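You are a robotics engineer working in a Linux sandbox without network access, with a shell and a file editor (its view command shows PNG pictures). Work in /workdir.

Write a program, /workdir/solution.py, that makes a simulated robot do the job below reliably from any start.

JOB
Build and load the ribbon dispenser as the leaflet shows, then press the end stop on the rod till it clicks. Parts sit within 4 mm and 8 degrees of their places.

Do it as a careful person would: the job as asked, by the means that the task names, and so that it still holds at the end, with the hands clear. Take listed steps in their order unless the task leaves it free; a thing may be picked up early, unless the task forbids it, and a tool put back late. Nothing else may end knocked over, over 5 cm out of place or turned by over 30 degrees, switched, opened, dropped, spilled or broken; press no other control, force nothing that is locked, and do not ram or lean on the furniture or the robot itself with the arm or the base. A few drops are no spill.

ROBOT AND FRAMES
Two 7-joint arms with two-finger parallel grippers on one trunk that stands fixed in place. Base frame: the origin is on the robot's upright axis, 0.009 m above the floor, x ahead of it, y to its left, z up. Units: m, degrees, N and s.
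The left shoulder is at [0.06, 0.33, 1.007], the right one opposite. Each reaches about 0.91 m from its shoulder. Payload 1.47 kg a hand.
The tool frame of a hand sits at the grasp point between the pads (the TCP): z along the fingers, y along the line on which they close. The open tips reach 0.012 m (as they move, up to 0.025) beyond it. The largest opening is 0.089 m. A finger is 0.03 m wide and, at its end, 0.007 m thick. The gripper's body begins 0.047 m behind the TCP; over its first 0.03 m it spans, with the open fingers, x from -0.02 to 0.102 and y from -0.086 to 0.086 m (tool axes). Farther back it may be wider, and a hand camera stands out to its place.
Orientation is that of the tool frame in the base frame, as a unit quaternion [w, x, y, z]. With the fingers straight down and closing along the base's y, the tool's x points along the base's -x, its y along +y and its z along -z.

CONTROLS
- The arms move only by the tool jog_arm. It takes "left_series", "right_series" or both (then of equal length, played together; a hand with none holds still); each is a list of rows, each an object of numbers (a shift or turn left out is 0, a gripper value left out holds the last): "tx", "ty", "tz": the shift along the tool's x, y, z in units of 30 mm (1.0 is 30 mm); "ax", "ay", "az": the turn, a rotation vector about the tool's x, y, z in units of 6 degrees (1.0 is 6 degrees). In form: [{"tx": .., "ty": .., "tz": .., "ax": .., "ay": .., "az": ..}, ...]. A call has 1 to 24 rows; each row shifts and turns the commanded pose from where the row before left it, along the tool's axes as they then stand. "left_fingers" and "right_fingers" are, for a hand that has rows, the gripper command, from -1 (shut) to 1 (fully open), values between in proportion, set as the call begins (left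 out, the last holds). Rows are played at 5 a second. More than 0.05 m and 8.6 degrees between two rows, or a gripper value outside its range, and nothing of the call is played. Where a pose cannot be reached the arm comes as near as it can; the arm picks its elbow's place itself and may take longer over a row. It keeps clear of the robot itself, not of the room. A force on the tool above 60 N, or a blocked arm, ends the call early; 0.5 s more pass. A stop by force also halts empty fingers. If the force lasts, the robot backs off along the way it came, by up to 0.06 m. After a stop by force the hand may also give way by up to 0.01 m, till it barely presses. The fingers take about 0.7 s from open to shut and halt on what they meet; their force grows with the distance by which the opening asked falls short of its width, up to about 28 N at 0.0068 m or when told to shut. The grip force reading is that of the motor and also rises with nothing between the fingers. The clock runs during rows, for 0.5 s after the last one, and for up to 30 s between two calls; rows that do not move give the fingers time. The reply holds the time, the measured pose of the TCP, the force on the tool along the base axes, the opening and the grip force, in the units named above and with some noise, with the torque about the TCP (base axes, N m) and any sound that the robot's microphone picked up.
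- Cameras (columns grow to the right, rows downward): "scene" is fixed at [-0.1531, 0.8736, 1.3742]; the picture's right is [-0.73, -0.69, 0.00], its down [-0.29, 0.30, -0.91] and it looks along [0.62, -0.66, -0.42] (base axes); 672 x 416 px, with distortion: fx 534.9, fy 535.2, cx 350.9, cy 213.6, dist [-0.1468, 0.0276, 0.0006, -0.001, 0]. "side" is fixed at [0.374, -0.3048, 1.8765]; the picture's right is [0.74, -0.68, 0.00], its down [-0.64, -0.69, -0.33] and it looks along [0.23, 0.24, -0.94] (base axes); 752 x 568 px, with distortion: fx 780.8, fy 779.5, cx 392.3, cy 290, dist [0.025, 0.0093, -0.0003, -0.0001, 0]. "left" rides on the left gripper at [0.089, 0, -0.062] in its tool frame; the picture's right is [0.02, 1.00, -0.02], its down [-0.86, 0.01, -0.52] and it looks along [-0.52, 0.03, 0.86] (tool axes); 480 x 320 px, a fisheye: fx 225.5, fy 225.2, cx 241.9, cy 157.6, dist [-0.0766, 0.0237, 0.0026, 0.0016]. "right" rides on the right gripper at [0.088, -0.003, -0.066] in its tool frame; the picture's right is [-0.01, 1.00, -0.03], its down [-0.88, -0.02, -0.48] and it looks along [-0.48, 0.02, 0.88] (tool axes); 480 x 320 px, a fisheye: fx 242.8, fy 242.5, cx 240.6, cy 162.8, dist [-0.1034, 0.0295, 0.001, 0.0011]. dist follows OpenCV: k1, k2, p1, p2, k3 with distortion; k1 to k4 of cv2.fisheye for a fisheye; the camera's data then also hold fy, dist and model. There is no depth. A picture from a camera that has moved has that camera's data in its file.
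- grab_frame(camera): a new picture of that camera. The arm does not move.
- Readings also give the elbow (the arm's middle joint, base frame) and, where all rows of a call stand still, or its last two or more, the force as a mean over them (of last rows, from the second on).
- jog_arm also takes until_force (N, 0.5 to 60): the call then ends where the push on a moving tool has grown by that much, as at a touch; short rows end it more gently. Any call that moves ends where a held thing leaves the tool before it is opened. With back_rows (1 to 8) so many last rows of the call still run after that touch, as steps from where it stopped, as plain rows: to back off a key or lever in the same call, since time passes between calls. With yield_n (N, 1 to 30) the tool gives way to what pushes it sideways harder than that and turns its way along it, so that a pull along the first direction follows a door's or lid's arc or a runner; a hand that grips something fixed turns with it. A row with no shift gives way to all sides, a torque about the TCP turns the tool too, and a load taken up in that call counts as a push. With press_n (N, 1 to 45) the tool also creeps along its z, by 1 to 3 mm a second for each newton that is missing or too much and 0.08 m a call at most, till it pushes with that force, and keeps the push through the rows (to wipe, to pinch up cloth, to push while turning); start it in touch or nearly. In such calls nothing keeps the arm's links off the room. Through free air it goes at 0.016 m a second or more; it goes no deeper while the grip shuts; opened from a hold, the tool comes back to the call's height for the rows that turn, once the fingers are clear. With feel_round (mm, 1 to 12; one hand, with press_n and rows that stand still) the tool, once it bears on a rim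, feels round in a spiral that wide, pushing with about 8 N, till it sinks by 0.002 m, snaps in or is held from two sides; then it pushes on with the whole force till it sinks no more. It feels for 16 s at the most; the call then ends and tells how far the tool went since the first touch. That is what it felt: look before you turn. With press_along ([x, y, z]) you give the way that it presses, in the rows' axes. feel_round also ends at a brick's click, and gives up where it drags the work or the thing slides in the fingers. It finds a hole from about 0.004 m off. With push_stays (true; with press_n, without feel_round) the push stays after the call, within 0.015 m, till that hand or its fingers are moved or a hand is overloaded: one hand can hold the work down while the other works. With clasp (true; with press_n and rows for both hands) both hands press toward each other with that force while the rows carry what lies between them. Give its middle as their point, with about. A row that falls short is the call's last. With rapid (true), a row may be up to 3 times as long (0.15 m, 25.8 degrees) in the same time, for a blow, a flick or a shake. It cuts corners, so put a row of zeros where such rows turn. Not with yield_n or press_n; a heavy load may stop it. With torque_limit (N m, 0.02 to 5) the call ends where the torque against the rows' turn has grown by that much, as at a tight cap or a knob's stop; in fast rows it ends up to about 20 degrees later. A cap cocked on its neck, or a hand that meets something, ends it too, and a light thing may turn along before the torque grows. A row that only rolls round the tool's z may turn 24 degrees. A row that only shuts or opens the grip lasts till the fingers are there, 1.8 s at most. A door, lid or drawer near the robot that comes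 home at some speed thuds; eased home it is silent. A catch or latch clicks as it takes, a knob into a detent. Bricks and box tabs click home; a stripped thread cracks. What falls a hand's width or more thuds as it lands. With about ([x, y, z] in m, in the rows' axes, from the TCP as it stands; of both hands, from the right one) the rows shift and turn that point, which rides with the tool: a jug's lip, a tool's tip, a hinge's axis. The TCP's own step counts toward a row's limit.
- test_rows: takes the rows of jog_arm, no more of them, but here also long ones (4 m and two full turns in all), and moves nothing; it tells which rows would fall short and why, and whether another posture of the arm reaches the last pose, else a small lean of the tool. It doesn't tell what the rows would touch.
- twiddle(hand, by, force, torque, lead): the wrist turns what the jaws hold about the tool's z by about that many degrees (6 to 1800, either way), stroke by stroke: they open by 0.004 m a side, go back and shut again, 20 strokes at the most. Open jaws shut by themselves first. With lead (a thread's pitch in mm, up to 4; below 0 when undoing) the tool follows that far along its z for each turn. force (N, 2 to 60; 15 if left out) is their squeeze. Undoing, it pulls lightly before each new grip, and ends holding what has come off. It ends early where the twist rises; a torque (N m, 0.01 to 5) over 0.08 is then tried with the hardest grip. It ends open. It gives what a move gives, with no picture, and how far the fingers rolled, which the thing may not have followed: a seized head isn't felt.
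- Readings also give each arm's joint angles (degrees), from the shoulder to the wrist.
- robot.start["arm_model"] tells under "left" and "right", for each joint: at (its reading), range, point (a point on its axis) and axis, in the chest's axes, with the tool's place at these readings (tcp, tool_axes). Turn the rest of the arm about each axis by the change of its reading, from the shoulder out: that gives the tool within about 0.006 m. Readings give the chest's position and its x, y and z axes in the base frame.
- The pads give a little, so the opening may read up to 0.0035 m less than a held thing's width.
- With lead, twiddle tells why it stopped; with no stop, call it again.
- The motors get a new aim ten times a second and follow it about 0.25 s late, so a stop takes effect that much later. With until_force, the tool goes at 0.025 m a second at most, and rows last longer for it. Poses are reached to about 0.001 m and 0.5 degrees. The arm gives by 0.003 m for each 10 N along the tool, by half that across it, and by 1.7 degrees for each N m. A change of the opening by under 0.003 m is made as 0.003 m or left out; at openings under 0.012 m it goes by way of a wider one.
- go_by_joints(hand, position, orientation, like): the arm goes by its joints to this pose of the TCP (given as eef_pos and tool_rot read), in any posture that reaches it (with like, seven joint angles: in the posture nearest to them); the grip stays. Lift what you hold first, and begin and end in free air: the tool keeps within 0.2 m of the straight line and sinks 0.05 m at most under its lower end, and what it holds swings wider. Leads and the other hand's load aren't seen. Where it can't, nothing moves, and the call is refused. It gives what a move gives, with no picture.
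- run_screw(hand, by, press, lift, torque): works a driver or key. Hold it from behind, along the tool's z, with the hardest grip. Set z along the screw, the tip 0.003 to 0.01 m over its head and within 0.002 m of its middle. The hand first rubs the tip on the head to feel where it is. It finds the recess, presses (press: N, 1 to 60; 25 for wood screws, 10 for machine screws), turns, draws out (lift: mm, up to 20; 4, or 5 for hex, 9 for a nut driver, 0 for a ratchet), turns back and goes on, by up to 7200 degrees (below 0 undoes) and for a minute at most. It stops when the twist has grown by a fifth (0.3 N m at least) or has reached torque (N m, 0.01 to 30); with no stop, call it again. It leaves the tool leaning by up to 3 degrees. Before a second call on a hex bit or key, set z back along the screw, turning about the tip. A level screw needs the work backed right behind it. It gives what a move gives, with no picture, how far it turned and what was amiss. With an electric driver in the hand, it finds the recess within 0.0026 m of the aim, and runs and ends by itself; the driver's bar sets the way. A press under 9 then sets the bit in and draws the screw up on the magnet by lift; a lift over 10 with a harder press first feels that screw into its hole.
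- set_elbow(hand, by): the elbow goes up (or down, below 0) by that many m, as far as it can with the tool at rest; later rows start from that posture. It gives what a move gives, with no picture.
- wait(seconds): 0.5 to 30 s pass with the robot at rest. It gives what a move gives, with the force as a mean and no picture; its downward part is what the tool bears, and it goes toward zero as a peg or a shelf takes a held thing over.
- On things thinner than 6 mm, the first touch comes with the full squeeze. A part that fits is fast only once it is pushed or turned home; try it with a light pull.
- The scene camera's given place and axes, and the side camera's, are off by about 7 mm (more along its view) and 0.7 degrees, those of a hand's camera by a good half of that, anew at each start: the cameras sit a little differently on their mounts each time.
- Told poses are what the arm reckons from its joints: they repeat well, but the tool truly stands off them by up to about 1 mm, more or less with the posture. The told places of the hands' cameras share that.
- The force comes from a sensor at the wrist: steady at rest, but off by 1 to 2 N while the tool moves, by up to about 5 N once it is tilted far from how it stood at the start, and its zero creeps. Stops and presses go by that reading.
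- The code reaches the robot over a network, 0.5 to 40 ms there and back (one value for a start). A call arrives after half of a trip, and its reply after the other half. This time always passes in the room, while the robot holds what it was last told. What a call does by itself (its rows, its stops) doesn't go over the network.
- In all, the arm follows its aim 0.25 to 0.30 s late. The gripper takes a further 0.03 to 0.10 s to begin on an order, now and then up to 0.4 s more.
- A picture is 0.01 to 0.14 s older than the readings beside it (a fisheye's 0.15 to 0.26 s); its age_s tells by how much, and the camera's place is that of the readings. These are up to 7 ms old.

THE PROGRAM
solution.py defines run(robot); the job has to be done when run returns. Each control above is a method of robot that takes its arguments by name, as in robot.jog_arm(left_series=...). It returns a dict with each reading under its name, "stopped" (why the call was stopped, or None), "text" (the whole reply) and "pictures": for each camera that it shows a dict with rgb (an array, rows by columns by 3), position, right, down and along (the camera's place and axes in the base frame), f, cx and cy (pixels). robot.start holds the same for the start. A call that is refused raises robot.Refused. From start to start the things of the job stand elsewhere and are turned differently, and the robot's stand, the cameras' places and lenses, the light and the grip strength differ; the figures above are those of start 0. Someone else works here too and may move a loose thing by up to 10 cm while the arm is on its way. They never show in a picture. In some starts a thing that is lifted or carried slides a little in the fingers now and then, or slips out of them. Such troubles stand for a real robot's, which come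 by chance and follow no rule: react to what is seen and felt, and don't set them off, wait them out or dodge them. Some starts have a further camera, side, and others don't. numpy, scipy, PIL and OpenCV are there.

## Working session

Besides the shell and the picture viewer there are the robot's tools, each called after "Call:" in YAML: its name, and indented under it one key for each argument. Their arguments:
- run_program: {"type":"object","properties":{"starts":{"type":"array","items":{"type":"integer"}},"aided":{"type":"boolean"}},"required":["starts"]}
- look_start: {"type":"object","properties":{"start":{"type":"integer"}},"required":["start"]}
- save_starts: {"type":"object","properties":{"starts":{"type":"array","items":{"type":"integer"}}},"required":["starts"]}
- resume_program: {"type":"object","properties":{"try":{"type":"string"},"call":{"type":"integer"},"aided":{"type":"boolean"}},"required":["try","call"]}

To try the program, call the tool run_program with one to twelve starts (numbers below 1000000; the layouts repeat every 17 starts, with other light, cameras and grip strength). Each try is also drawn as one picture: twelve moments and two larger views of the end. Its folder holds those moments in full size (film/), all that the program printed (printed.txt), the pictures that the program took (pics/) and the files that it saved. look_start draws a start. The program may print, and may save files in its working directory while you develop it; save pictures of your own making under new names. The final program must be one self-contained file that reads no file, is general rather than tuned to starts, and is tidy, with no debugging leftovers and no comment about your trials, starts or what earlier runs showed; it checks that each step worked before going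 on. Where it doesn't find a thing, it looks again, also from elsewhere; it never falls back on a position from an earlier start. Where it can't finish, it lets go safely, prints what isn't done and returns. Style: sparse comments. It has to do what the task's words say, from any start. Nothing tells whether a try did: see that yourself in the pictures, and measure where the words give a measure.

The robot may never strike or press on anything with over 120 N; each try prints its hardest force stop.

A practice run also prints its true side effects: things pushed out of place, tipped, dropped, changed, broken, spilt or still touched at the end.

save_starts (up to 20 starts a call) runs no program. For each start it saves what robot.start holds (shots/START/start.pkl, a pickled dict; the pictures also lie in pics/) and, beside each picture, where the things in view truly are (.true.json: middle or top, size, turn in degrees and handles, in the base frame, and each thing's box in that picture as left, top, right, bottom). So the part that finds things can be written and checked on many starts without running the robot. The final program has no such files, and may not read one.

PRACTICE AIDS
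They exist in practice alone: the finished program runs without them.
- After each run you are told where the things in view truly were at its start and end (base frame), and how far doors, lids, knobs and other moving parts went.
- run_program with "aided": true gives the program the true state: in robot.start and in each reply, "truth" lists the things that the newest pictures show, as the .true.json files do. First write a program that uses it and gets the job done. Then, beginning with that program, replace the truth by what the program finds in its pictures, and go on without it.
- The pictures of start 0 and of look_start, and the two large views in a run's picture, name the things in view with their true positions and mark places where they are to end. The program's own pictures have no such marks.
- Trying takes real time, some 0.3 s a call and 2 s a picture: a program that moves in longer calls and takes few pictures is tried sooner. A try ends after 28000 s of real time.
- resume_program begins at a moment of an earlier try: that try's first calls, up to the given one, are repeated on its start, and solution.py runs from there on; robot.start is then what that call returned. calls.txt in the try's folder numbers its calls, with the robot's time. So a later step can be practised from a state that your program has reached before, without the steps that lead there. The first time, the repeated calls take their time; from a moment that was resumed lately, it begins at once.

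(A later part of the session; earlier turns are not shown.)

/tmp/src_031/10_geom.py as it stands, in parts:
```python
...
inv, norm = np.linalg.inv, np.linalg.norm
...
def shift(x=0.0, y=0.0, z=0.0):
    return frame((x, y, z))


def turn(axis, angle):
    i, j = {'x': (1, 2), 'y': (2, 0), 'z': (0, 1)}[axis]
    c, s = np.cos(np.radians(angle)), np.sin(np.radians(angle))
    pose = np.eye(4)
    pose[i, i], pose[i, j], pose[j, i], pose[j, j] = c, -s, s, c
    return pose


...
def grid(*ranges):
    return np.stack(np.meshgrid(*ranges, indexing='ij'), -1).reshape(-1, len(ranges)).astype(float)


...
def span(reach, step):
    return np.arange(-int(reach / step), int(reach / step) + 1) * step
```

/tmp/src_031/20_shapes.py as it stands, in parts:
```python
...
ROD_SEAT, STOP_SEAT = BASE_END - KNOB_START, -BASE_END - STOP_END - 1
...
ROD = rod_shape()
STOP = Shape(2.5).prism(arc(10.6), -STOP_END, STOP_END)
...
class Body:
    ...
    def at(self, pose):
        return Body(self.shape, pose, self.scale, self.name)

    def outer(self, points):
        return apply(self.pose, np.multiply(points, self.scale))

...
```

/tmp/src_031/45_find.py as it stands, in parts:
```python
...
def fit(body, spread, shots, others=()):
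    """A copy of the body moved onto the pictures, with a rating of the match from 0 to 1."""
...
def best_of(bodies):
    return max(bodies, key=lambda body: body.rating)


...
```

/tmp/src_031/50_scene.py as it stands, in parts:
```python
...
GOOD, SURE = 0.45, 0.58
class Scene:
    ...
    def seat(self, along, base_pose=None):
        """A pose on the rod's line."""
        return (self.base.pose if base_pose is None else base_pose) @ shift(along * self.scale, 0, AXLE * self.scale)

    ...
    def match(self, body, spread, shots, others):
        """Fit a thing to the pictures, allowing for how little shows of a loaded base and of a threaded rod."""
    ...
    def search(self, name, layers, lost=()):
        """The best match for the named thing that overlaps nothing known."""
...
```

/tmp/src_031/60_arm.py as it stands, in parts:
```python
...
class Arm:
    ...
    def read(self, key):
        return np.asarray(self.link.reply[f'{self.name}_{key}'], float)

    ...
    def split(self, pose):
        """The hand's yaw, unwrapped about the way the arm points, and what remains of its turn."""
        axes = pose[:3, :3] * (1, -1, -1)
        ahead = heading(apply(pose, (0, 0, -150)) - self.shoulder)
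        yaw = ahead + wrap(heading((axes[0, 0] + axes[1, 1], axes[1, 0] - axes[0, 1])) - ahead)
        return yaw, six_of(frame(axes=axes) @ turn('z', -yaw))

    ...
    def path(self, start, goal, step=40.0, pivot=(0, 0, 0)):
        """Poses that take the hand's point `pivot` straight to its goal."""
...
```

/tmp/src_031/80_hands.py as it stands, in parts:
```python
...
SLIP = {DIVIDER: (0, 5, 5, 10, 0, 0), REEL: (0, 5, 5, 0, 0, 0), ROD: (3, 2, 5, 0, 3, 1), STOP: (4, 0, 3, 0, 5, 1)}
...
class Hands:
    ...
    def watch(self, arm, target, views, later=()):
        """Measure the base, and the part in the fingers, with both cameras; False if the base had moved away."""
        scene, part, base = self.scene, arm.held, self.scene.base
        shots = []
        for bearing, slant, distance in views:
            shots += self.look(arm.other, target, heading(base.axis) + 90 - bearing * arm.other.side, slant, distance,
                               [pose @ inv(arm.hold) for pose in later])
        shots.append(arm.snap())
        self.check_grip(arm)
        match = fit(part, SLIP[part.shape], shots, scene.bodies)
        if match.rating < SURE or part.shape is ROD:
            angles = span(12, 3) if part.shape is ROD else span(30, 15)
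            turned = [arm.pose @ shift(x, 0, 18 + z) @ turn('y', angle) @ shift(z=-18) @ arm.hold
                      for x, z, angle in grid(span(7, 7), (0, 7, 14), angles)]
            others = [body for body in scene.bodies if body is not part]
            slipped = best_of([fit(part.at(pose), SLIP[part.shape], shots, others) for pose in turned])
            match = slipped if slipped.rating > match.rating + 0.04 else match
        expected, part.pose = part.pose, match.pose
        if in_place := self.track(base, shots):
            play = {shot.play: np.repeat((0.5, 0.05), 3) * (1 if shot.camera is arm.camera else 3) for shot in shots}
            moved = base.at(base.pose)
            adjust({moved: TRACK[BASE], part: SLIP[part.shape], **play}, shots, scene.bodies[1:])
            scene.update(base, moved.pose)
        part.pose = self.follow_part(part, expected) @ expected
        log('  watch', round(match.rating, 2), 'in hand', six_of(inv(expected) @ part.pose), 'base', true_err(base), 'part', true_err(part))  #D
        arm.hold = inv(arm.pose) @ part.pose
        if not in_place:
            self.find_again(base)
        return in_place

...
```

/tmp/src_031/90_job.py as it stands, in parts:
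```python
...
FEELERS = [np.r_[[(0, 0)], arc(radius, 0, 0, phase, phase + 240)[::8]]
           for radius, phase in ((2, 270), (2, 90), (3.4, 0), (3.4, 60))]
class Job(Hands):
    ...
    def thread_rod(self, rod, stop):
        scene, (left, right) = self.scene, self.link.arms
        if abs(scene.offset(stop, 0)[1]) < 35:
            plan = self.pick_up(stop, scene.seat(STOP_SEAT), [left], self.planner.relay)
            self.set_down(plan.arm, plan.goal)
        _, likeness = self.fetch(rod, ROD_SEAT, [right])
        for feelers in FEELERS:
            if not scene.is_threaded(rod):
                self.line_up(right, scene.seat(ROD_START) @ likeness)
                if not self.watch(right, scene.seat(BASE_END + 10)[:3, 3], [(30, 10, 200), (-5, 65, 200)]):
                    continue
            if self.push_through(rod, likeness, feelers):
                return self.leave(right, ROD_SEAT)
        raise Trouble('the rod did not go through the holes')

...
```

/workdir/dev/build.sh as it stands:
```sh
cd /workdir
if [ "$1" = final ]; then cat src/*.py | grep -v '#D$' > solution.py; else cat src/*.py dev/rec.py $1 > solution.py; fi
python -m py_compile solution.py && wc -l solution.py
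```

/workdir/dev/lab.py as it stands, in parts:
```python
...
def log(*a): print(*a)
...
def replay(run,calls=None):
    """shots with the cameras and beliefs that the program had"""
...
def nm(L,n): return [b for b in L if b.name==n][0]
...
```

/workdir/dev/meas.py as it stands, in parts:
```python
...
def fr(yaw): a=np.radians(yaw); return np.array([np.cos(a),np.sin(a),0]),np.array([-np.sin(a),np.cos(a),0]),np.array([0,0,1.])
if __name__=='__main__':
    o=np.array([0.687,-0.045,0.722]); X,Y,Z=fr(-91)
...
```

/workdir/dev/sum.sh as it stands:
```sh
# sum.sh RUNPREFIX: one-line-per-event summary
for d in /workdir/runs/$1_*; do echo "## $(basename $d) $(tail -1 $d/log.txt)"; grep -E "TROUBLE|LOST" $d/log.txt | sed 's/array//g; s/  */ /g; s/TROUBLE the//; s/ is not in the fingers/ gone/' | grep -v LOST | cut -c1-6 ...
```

Call:
run_program:
  starts: [105,106,102,107]
  aided: true

```text
start 105: the program ran to its end; ended at 942 s after 668 calls; force stops 0; side effects: none; picture: runs/033_start105/film.png
truly, at the start (base frame, m): dispenser base middle [0.661, 0.165, 0.749], turned -27.0 degrees; red ribbon reel middle [0.694, 0.415, 0.752], turned 84.0 degrees; orange ribbon reel middle [0.704, 0.313, 0.753], turned -175.0 degrees; green ribbon reel middle [0.699, 0.364, 0.753], turned 118.0 degrees; purple ribbon reel middle [0.597, 0.353, 0.754], turned -88.0 degrees; blue ribbon reel middle [0.592, 0.404, 0.753], turned -77.0 degrees; yellow ribbon reel middle [0.602, 0.302, 0.753], turned -175.0 degrees; divider middle [0.733, -0.127, 0.747], turned 85.0 degrees; divider middle [0.732, -0.173, 0.747], turned 85.0 degrees; divider middle [0.728, -0.215, 0.747], turned 83.0 degrees; divider middle [0.716, -0.248, 0.747], turned 75.0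 degrees; divider middle [0.713, -0.298, 0.747], turned 97.0 degrees; dispenser rod middle [0.658, -0.224, 0.742], turned -16.0 degrees; end stop middle [0.611, -0.156, 0.739], turned 175.0 degrees; note card middle [0.27, 0.952, 0.762], turned 10.0 degrees; powdered card middle [0.385, 0.958, 0.762], turned 1.0 degrees
truly, at the end (base frame, m): dispenser base middle [0.641, 0.027, 0.749], turned -90.0 degrees; red ribbon reel middle [0.641, 0.101, 0.759], turned 0.0 degrees; orange ribbon reel middle [0.641, 0.072, 0.76], turned 0.0 degrees; green ribbon reel middle [0.641, 0.042, 0.76], turned 0.0 degrees; purple ribbon reel middle [0.641, 0.013, 0.759], turned 0.0 degrees; blue ribbon reel middle [0.642, -0.017, 0.759], turned 0.0 degrees; yellow ribbon reel middle [0.642, -0.049, 0.759], turned 0.0 degrees; divider middle [0.642, -0.033, 0.754], turned 90.0 degrees; divider middle [0.642, -0.003, 0.754], turned 90.0 degrees; divider middle [0.641, 0.027, 0.754], turned 90.0 degrees; divider middle [0.641, 0.057, 0.754], turned 90.0 degrees; divider middle [0.641, 0.087, 0.754], turned 90.0 degrees; dispenser rod middle [0.641, 0.021, 0.76], turned 0.0 degrees; end stop middle [0.64, 0.135, 0.76], turned -180.0 degrees; reel tray middle [0.648, 0.358, 0.733], turned -84.0 degrees; divider tray middle [0.672, -0.225, 0.732], turned -94.0 degrees

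start 106: the program ran to its end; ended at 1052 s after 702 calls; force stops 0; side effects: none; picture: runs/033_start106/film.png
truly, at the start (base frame, m): dispenser base middle [0.724, -0.052, 0.738], turned 57.0 degrees; blue ribbon reel middle [0.763, 0.134, 0.742], turned -10.0 degrees; orange ribbon reel middle [0.658, 0.142, 0.741], turned 41.0 degrees; purple ribbon reel middle [0.771, 0.239, 0.742], turned 46.0 degrees; yellow ribbon reel middle [0.666, 0.247, 0.742], turned 52.0 degrees; red ribbon reel middle [0.767, 0.187, 0.741], turned 51.0 degrees; green ribbon reel middle [0.662, 0.195, 0.742], turned -8.0 degrees; divider middle [0.698, -0.297, 0.736], turned 89.0 degrees; divider middle [0.675, -0.372, 0.736], turned 97.0 degrees; divider middle [0.696, -0.399, 0.736], turned 88.0 degrees; divider middle [0.698, -0.427, 0.736], turned 73.0 degrees; divider middle [0.697, -0.505, 0.736], turned 101.0 degrees; dispenser rod middle [0.619, -0.396, 0.73], turned 16.0 degrees; end stop middle [0.569, -0.326, 0.727], turned 178.0 degrees; reel tray middle [0.715, 0.191, 0.721], turned -94.0 degrees
truly, at the end (base frame, m): dispenser base middle [0.599, -0.059, 0.738], turned -88.0 degrees; blue ribbon reel middle [0.596, 0.019, 0.748], turned -178.0 degrees; orange ribbon reel middle [0.597, -0.014, 0.749], turned 2.0 degrees; purple ribbon reel middle [0.598, -0.044, 0.748], turned -178.0 degrees; yellow ribbon reel middle [0.599, -0.075, 0.748], turned 2.0 degrees; red ribbon reel middle [0.6, -0.106, 0.748], turned -178.0 degrees; green ribbon reel middle [0.601, -0.136, 0.749], turned 2.0 degrees; divider middle [0.602, -0.121, 0.742], turned 92.0 degrees; divider middle [0.6, -0.09, 0.742], turned 92.0 degrees; divider middle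 [0.599, -0.059, 0.742], turned 92.0 degrees; divider middle [0.598, -0.028, 0.742], turned 92.0 degrees; divider middle [0.597, 0.003, 0.742], turned 92.0 degrees; dispenser rod middle [0.598, -0.065, 0.748], turned -178.0 degrees; end stop middle [0.594, 0.053, 0.748], turned 2.0 degrees; divider tray middle [0.633, -0.399, 0.72], turned -92.0 degrees; reel tray middle [0.715, 0.191, 0.721], turned -94.0 degrees

start 102: the program ran to its end; ended at 1089 s after 687 calls; force stops 0; side effects: none; picture: runs/033_start102/film.png
truly, at the start (base frame, m): dispenser base middle [0.705, 0.038, 0.738], turned -153.0 degrees; green ribbon reel middle [0.593, 0.262, 0.741], turned 32.0 degrees; orange ribbon reel middle [0.652, 0.359, 0.741], turned 26.0 degrees; purple ribbon reel middle [0.565, 0.305, 0.74], turned -72.0 degrees; red ribbon reel middle [0.679, 0.316, 0.742], turned 83.0 degrees; blue ribbon reel middle [0.706, 0.273, 0.742], turned 88.0 degrees; yellow ribbon reel middle [0.62, 0.218, 0.74], turned -41.0 degrees; divider middle [0.771, -0.167, 0.735], turned 80.0 degrees; divider middle [0.758, -0.224, 0.735], turned 87.0 degrees; divider middle [0.761, -0.268, 0.735], turned 95.0 degrees; divider middle [0.748, -0.293, 0.735], turned 80.0 degrees; divider middle [0.731, -0.352, 0.735], turned 79.0 degrees; dispenser rod middle [0.682, -0.238, 0.73], turned -56.0 degrees; end stop middle [0.644, -0.166, 0.727], turned -10.0 degrees; reel tray middle [0.636, 0.289, 0.721], turned -58.0 degrees
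truly, at the end (base frame, m): dispenser base middle [0.622, 0.017, 0.738], turned -90.0 degrees; green ribbon reel middle [0.622, 0.092, 0.747], turned 0.0 degrees; orange ribbon reel middle [0.622, 0.061, 0.748], turned 0.0 degrees; purple ribbon reel middle [0.622, 0.032, 0.747], turned 0.0 degrees; red ribbon reel middle [0.622, 0.002, 0.748], turned 0.0 degrees; blue ribbon reel middle [0.622, -0.027, 0.747], turned 0.0 degrees; yellow ribbon reel middle [0.621, -0.058, 0.747], turned 0.0 degrees; divider middle [0.622, -0.043, 0.742], turned 90.0 degrees; divider middle [0.622, -0.012, 0.742], turned 90.0 degrees; divider middle [0.622, 0.017, 0.742], turned 90.0 degrees; divider middle [0.622, 0.047, 0.742], turned 90.0 degrees; divider middle [0.622, 0.077, 0.742], turned 90.0 degrees; dispenser rod middle [0.621, 0.012, 0.748], turned 0.0 degrees; end stop middle [0.622, 0.126, 0.748], turned 180.0 degrees; reel tray middle [0.636, 0.289, 0.721], turned -58.0 degrees; divider tray middle [0.696, -0.24, 0.72], turned -100.0 degrees

start 107: the program ran to its end; ended at 1041 s after 711 calls; force stops 0; side effects: none; picture: runs/033_start107/film.png
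truly, at the start (base frame, m): dispenser base middle [0.683, 0.142, 0.755], turned -16.0 degrees; yellow ribbon reel middle [0.681, 0.347, 0.759], turned -106.0 degrees; orange ribbon reel middle [0.768, 0.266, 0.759], turned -111.0 degrees; green ribbon reel middle [0.783, 0.317, 0.758], turned 56.0 degrees; purple ribbon reel middle [0.666, 0.296, 0.758], turned 72.0 degrees; red ribbon reel middle [0.697, 0.398, 0.759], turned 22.0 degrees; blue ribbon reel middle [0.799, 0.368, 0.759], turned -133.0 degrees; divider middle [0.711, -0.192, 0.753], turned 67.0 degrees; divider middle [0.68, -0.252, 0.753], turned 64.0 degrees; divider middle [0.676, -0.274, 0.753], turned 67.0 degrees; divider middle [0.649, -0.328, 0.753], turned 76.0 degrees; divider middle [0.62, -0.372, 0.753], turned 79.0 degrees; dispenser rod middle [0.605, -0.244, 0.748], turned -82.0 degrees; end stop middle [0.582, -0.161, 0.745], turned 157.0 degrees; divider tray middle [0.618, -0.25, 0.737], turned -113.0 degrees
truly, at the end (base frame, m): dispenser base middle [0.621, 0.053, 0.755], turned -89.0 degrees; yellow ribbon reel middle [0.619, 0.131, 0.766], turned 1.0 degrees; orange ribbon reel middle [0.62, 0.099, 0.765], turned -179.0 degrees; green ribbon reel middle [0.621, 0.07, 0.765], turned -179.0 degrees; purple ribbon reel middle [0.621, 0.04, 0.765], turned 1.0 degrees; red ribbon reel middle [0.622, 0.005, 0.766], turned -179.0 degrees; blue ribbon reel middle [0.622, -0.024, 0.766], turned -179.0 degrees; divider middle [0.622, -0.009, 0.76], turned 91.0 degrees; divider middle [0.621, 0.084, 0.76], turned 91.0 degrees; divider middle [0.62, 0.115, 0.76], turned 91.0 degrees; divider middle [0.622, 0.022, 0.76], turned 91.0 degrees; divider middle [0.621, 0.053, 0.76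], turned 91.0 degrees; dispenser rod middle [0.62, 0.047, 0.766], turned -179.0 degrees; end stop middle [0.618, 0.166, 0.766], turned -179.0 degrees; divider tray middle [0.615, -0.248, 0.737], turned -112.0 degrees; reel tray middle [0.732, 0.332, 0.738], turned -107.0 degrees
```

```bash
cd /workdir; bash dev/sum.sh 033; for s in 105 106 102 107; do echo "# $s"; awk '/== putting on the end stop/{p=1} /== checking/{p=0} p' runs/033_start$s/log.txt | grep -E "watch|slid|TROUBLE|LOST|!" | cut -c1-170; done; sed -n 1,200p dev/lab.py | cut -c1-200; awk '/== putting on the end stop/{p=1} p' runs/027_start76/log.txt | grep -E "watch|slid|TROUBLE|LOST|!" | cut -c1-170
```

```text
## 033_start102 685 END True robot 1089 real 1151 cpu 214

## 033_start105 666 END True robot 942 real 914 cpu 86

## 033_start106 700 END True robot 1052 real 1049 cpu 113

## 033_start107 708 END True robot 1041 real 1011 cpu 102

# 105
601   watch 0.52 in hand [ 0.2 -0.  -0.   0.   0.9 -0.1] base [ 0.5 -0.6  1. ] part [-0.  -0.5 -0.5]
611   slid [-0.8  0.1 -0.7] [639.8  26. ] [ 0.3  0.5 -0.1] [-0.5  0.  -0.9]
# 106
615   watch 0.53 in hand [ 0.   0.  -0.9  0.  -1.8  0.6] base [0.1 0.6 0.7] part [-0.3  2.  -0.6]
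623   slid [-3.3 -0.4 -1.2] [598.2 -60.3] [ 0.1  0.  -1.2] [-0.5  0.1  0.6]
# 102
608   watch 0.54 in hand [ 0.5  0.  -1.   0.   1.3  0.5] base [ 0.3  0.2 -0.6] part [ 0.2  2.6 -0.9]
617   slid [-3.4 -0.2 -1.8] [621.6  16.5] [-0.2 -0.3 -0.3] [-0.2  1.4  0. ]
# 107
623   watch 0.66 in hand [ 0.1 -0.  -1.2  0.   0.8 -0.2] base [-0.2  1.2  1.1] part [-0.3  1.2 -0.7]
632   slid [-3.3 -0.4 -1.1] [620.5  50.6] [-0.7 -0.3  0.3] [ 0.1  0.6 -0.2]
import glob,pickle,time,sys
def log(*a): print(*a)
def true_err(b): return None
exec(compile(''.join(open(f).read() for f in sorted(glob.glob('/workdir/src/*.py'))),'/workdir/dev/all.py','exec'))
open('/workdir/dev/all.py','w').write(''.join(open(f).read() for f in sorted(glob.glob('/workdir/src/*.py'))))
np.set_printoptions(precision=2,suppress=True,linewidth=170)
cv2.setNumThreads(1)
def tcp_of(r,h):
    q=r[h+'_tool_rot']; return frame(np.array(r[h+'_eef_pos'])*1000,Rotation.from_quat([*q[1:],q[0]]).as_matrix())
_g={}
def gshape(w):
    w=round(w)
    if w not in _g: _g[w]=gripper_shape(w)
    return _g[w]
def load(run,idx=None):
    D=pickle.load(open(f'/workdir/runs/{run}/shots.pkl','rb')); cams={h:Camera() for h in('left','right')}; S=[]
    for i,d in enumerate(D):
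        if idx is not None and i not in idx: continue
        s=Shot(d,cams[d['cam']],[Body(gshape(d['read'][h+'_gripper_width']*1000),tcp_of(d['read'],h)) for h in cams]); s.d=d; s.i=i; s.tag=d['tag']; S.append(s)
    return S,cams
def truth_bodies(S):
    out=[]
    T=[t for s in S for t in s.d['truth'] or []]; sc=[t['size'][0]/.198 for t in T if t['name']=='dispenser base']; sc=sc[0] if sc else 1
    for t in T:
        b=truth_body(t,sc)
        if b and not any(o.name==b.name and (b.name!='divider' or norm(o.centre-b.centre)<8) for o in out): out.append(b)
    return out
def truth_body(t,sc):
    c=np.array(t['centre'])*1000.; n=t['name']; y=t['yaw']; z0=t['foot_top_z'][0]*1000
    if n=='dispenser base': b=Body(BASE,frame([c[0],c[1],(z0+c[2]-28*sc)/2],turn('z',y)),sc,'base')
    elif n=='divider': b=Body(DIVIDER,frame(c+[0,0,-(DIVIDER_FOOT+DIVIDER_TOP)/2*sc],turn('z',y)),sc,'divider')
    elif 'ribbon' in n: b=Body(REEL,frame(c,turn('z',y)),sc,n.split()[0])
    elif n=='dispenser rod': b=Body(ROD,frame(c,turn('z',y)),sc,'rod')
    elif n=='end stop': b=Body(STOP,frame(c,turn('z',y)),sc,'stop')
    elif 'tray' in n: b=Body(TRAYS[n!='reel tray'],frame([c[0],c[1],z0],turn('z',y)),sc,n)
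    else: return None
    b.t=t; return b
def draw(s,B,k=3,box=None,dots=True,found=False):
    im=cv2.resize(s.rgb[:,:,::-1],None,fx=k,fy=k,interpolation=cv2.INTER_CUBIC); allp=[]
    for b in B:
        p,t=s.outline(b,[o for o in B if o is not b])
        if len(p)==0: continue
        uv=s.project(p); allp.append(uv)
        if dots:
            for u in (uv+.5)*k-.5: cv2.circle(im,(int(round(u[0])),int(round(u[1]))),1,(255,0,0),-1)
    if box:
        c=(np.vstack(allp[:1]).min(0)+np.vstack(allp[:1]).max(0))/2*k if allp else np.array([240,160])*k
        im=cv2.getRectSubPix(im,box,(float(int(c[0]))+.5,float(int(c[1]))+.5))
    cv2.putText(im,f'{getattr(s,"i","")} {getattr(s,"tag","")}',(4,16),0,.5,(0,0,255),1)
    return im
def sheet(ims,n,name='a'):
    ims=list(ims)
    while len(ims)%n: ims.append(ims[0]*0)
    cv2.imwrite(f'/workdir/v/{name}.png',np.vstack([np.hstack(ims[i:i+n]) for i in range(0,len(ims),n)]))
R12=[f'012_start{n}' for n in (20,21,22,23,24,25,26,27,28,29,32,35)]
R13=['013_start21','013_start26','013_start27']
def survey(run):
    S,cams=load(run,list(range(13))+[15,16,17,21] if run[:3]=='012' else list(range(25)))
    f=f'/tmp/cal_{run}.pkl'
    try: P,cloud=pickle.load(open(f,'rb'))
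    except Exception: cloud=calibrate(S,list(cams.values())); P=[c.pose for c in cams.values()]; pickle.dump((P,cloud),open(f,'wb'))
    for c,p in zip(cams.values(),P): c.pose=p
    return S,cams,cloud
def scene_of(run):
    S,cams,cloud=survey(run); f=f'/tmp/sc_{run}.pkl'
    try:
        d=pickle.load(open(f,'rb')); sc=Scene.__new__(Scene); sc.parts=[]; sc.base=Body(BASE,*d[0],'base'); sc.trays=[Body(s,*x) for s,x in zip(TRAYS,d[1:])]; sc.table=sc.base.centre[2]; sc.scale=sc.b
    except FileNotFoundError:
        sc=Scene(cloud,[s for s in S if s.tag=='survey']); pickle.dump([(b.pose,b.scale) for b in sc.bodies],open(f,'wb'))
    sc.learn_colours(S); return S,cams,sc
def replay(run,calls=None):
    """shots with the cameras and beliefs that the program had"""
    D=pickle.load(open(f'/workdir/runs/{run}/shots.pkl','rb')); S=[]; cams={h:Camera() for h in('left','right')}
    for h,c in cams.items(): c.pose,c.white,c.wood=D[-1]['cams'][h]
    shapes={**SHAPES}
    for i,d in enumerate(D):
        if calls is not None and not any(a<=d['call']<=b for a,b in [c if isinstance(c,tuple) else (c,c) for c in calls]): continue
        s=Shot(d,cams[d['cam']],[Body(gshape(d['read'][h+'_gripper_width']*1000),tcp_of(d['read'],h)) for h in cams]); s.d=d; s.i=d['call']; s.tag=d['tag']
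        s.B=[Body(shapes[n] if n else TRAYS[k-1],p,sc,n) for k,(n,p,sc) in enumerate(d['belief'])]
        s.T=[b for b in (truth_body(t,s.B[0].scale if s.B else 1) for t in d['truth'] or []) if b]
        s.tcp=tcp_of(d['read'],d['cam']); S.append(s)
    return S
def nm(L,n): return [b for b in L if b.name==n][0]
def scene_from(B,run=None):
    sc=Scene.__new__(Scene); m=list(pickle.load(open(f'/workdir/runs/{run}/marks.pkl','rb')).values())[-1]; sc.page=m['page']; R=m['room'].astype(np.float32); L=Layers([]); sc.base,sc.trays,sc.parts,s
634   watch 0.53 in hand [-11.    0.   -4.2  -0.  -37.4  -0.7] base [0.7 1.2 0.6] part [ 0.4 11.8 -4.4]
642   slid [-21.7   6.    6.9] [643.7 -42.1] [-0.6 -0.4  0.2] [0.3 2.  1.5]
645   slid [-22.5   7.1   5.9] [644.1 -46.8] [-0.5 -0.8  0.2] [0.1 2.1 0.9]
648   ! jog_arm ['left hand out of reach, approached as far as the arm can']
648   slid [-21.6   6.2   6.5] [644.4 -48.6] [-0.7 -3.2  0.9] [ 0.6 11.5 12.2]
651   slid [-40.4  -2.5   0.7] [644.2 -46.8] [-0.4 -0.1  0.4] [1.2 1.7 3.6]
662   watch 0.21 in hand [-6.  -0.1 -5.4  0.  32.4 -1.1] base [-2.6  0.3 -0.5] part [ 0.7 18.1 -1.6]
664   ! jog_arm ['right hand out of reach, approached as far as the arm can']
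665   ! jog_arm ['right hand out of reach, approached as far as the arm can']
666   ! jog_arm ['right hand out of reach, approached as far as the arm can']
667   ! jog_arm ['right hand out of reach, approached as far as the arm can']
667 TROUBLE the right hand did not get to its pose 
765   watch 0.5 in hand [ 1.3  0.   2.2 -0.   2.2 -0. ] base [0.5 1.1 0.5] part [-0.2  1.9 -0.2]
775   slid [-2.9  0.2 -1.5] [648.9 -53.8] [-0.6 -0.9  0.8] [ 0.2  1.6 -0.2]
812   ! jog_arm ['snap']
```

```bash
cd /workdir; cat > /tmp/sw.py <<'E'
import sys, re; sys.path.insert(0, '/workdir/dev')
from lab import *
import multiprocessing as mp
def cases():
    for f in sorted(glob.glob('/workdir/runs/0[23]*/log.txt')):
        run = f.split('/')[-2]
        if int(run[:3]) < 23 or not glob.glob(f.replace('log.txt', 'shots.pkl')): continue
        on = False
        for l in open(f):
            if ' == ' in l: on = 'putting on the end stop' in l
            if on and ' watch ' in l:
                yield run, int(l.split()[0]); on = False
def one(c):
    run, n = c
    S = replay(run, [(n - 3, n)])
    B = S[-1].B; part = nm(B, 'stop'); tcp = S[-1].tcp; hold = inv(tcp) @ part.pose
    T = [np.array(t['centre']) * 1000 for s in S for t in s.d['truth'] or [] if t['name'] == 'end stop']
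    others = [b for b in B if b is not part]
    d = fit(part, SLIP[STOP], S, B)
    G = grid(span(7, 7), (0, 7, 14), span(30, 15))
    F = [fit(part.at(tcp @ shift(x, 0, 18 + z) @ turn('y', a) @ shift(z=-18) @ hold), SLIP[STOP], S, others) for x, z, a in G]
    out = []
    for m in (d, best_of([f for f, g in zip(F, G) if g[2] == 0]), best_of(F)):
        e = norm(m.outer((-1.2, 0, 0)) - T[-1]) if T else np.nan
        out.append((m.rating, e, np.degrees(np.arccos(min(1, m.axis @ part.axis)))))
    return run, n, np.array(out), norm(part.outer((-1.2, 0, 0)) - T[-1]) if T else np.nan
if __name__ == '__main__':
    R = mp.Pool(4).map(one, list(cases()), 1); pickle.dump(R, open('/tmp/sw.pkl', 'wb'))
    print(len(R), 'prior error pct', np.nanpercentile([r[3] for r in R], [50, 90, 100]))
    for k, name in enumerate(('direct', 'shift', 'turned')):
        ch = [r[2][k] if r[2][0, 0] < SURE and r[2][k, 0] > r[2][0, 0] + .04 else r[2][0] for r in R]
        print(name, 'err', np.nanpercentile([c[1] for c in ch], [50, 90, 100]), 'turn', np.percentile([c[2] for c in ch], [50, 90, 100]))
    for r in R:
        if r[2][2, 0] > r[2][0, 0] + .02 or r[2][2, 2] > 10: print(r[0], r[1], r[2].ravel(), round(r[3], 1))
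E
nproc; OMP_NUM_THREADS=1 OPENBLAS_NUM_THREADS=1 timeout 550 python /tmp/sw.py
```

```text
2
73 prior error pct [1.57 2.85 5.1 ]
direct err [1.53 2.76 3.76] turn [1.58 3.86 6.47]
shift err [1.53 2.76 3.76] turn [1.58 3.86 6.47]
turned err [1.58 2.76 3.76] turn [ 1.58  3.86 20.02]
023_start47 724 [0.61 1.5  1.14 0.61 1.54 0.99 0.64 1.79 3.53] 1.2
024_start59 673 [0.57 2.04 1.21 0.59 2.13 1.29 0.59 2.13 1.29] 2.8
026_start63 694 [ 0.32  1.37  2.32  0.34  2.92  0.81  0.37  2.05 20.02] 2.4
027_start55 721 [0.45 2.06 4.67 0.46 3.18 2.14 0.49 2.4  3.12] 1.2
028_start86 652 [0.4  0.92 1.7  0.42 3.43 0.57 0.43 1.49 8.05] 1.3
029_start55 708 [0.51 1.69 0.98 0.54 2.67 2.73 0.54 2.62 3.35] 2.7
031_start92 615 [0.55 1.82 0.73 0.57 1.91 1.23 0.57 1.91 1.23] 1.2
033_start106 615 [0.54 3.45 1.46 0.56 3.97 2.37 0.56 3.97 2.37] 2.1
```

```bash
cd /workdir; cp -r src /tmp/src_033; python - <<'E'
def sub(f, a, b):
    s = open(f).read(); assert s.count(a) == 1, (f, a, s.count(a)); open(f, 'w').write(s.replace(a, b))
sub('src/80_hands.py', "        if match.rating < SURE or part.shape is ROD:\n",
    "        if part.shape is ROD or (match.rating < SURE and part.shape is not STOP):  # the fingers hide most of the stop\n")
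sub('src/90_job.py', "        for feelers in FEELERS:\n            start = scene.seat(STOP_SEAT - 25)", "        for feelers in FEELERS[::2]:\n            start = scene.seat(STOP_SEAT - 25)")
E
diff -r src /tmp/src_033
python - <<'E'
import glob, re, numpy as np, collections
n=collections.Counter()
for f in sorted(glob.glob('/workdir/runs/0[23]*/log.txt')):
    run=f.split('/')[-2]
    if int(run[:3])<27: continue
    L=open(f).read().splitlines(); step=''
    for i,l in enumerate(L):
        if ' == ' in l: step=l.split('== ')[1][:9]
        m=re.search(r'watch ([\d.]+) in hand \[([^\]]*)\].*part (.*)',l)
        if m and not step.startswith('putt'):
            v=np.array(m.group(2).split(),float); n[step]+=1
            if np.linalg.norm(v[3:])>(3 if step.startswith('thr') else 8) or np.linalg.norm(v[:3])>7:
                nxt=[k for k in L[i+1:] if re.search('watch|TROUBLE| == ',k)][0]
                print(run,step,m.group(1),v,'err',m.group(3),'->',nxt[:40])
print(n)
E
```

```text
diff -r src/80_hands.py /tmp/src_033/80_hands.py
274c274
<         if part.shape is ROD or (match.rating < SURE and part.shape is not STOP):  # the fingers hide most of the stop
---
>         if match.rating < SURE or part.shape is ROD:
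diff -r src/90_job.py /tmp/src_033/90_job.py
340c340
<         for feelers in FEELERS[::2]:
---
>         for feelers in FEELERS:
027_start72 threading 0.69 [ 0.1 -0.2 -5.3 -0.  -3.3  0. ] err [-0.5  1.   0.6] -> 611 == checking the dispenser
027_start75 loading t 0.61 [ 0.  -8.8  1.6  0.  -0.   0. ] err [-0.7  0.5  0.7] -> 360 == loading the purple reel
029_start55 loading t 0.66 [ 0.  -0.1 -7.   0.   0.  -0. ] err [-1.5 -0.7 -2. ] -> 484 == loading the green reel
029_start55 threading 0.69 [-0.3 -0.3 -5.4 -0.  -3.2  0.4] err [-0.3 -0.2 -0.5] -> 568 == checking the dispenser
030_start88 fitting d 0.57 [  0.   -0.7 -13.7  -0.4  -0.   -0. ] err [-0.8  0.2 -0.6] -> 183 == fitting divider 3
030_start89 loading t 0.65 [  0.   -0.1 -10.4   0.   -0.    0. ] err [-0.5 -0.1  0.7] -> 357 == loading the purple reel
030_start91 fitting d 0.66 [ -0.   -2.7 -18.2   0.4  -0.    0. ] err [-1.   0.1 -0.7] -> 153 == fitting divider 2
031_start82 fitting d 0.68 [  0.   -1.2 -14.3   1.5   0.   -0. ] err [-0.7  0.1 -0.3] -> 155 == fitting divider 2
031_start90 fitting d 0.57 [ -0.    0.  -17.6  -0.3  -0.    0. ] err [-1.   0.2 -0.8] -> 279 == fitting divider 5
031_start96 loading t 0.65 [ 0.  12.3  0.5 -0.  -0.  -0. ] err [-0.6  0.5 -0.1] -> 420 == loading the red reel
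Counter({'loading t': 276, 'fitting d': 235, 'threading': 46})
```

```bash
cd /workdir; bash dev/build.sh final; cp solution.py /tmp/final_v3.py; diff solution.py /tmp/final_v2.py; awk 'length>120' solution.py | wc -l; grep -nE "log\(|truth|traceback|open\(|pickle|#D" solution.py; python dev/unused.py
```

```text
2143 solution.py
1663c1663
<         if part.shape is ROD or (match.rating < SURE and part.shape is not STOP):  # the fingers hide most of the stop
---
>         if match.rating < SURE or part.shape is ROD:
2040c2040
<         for feelers in FEELERS[::2]:
---
>         for feelers in FEELERS:
0
unused globals ['run']
```

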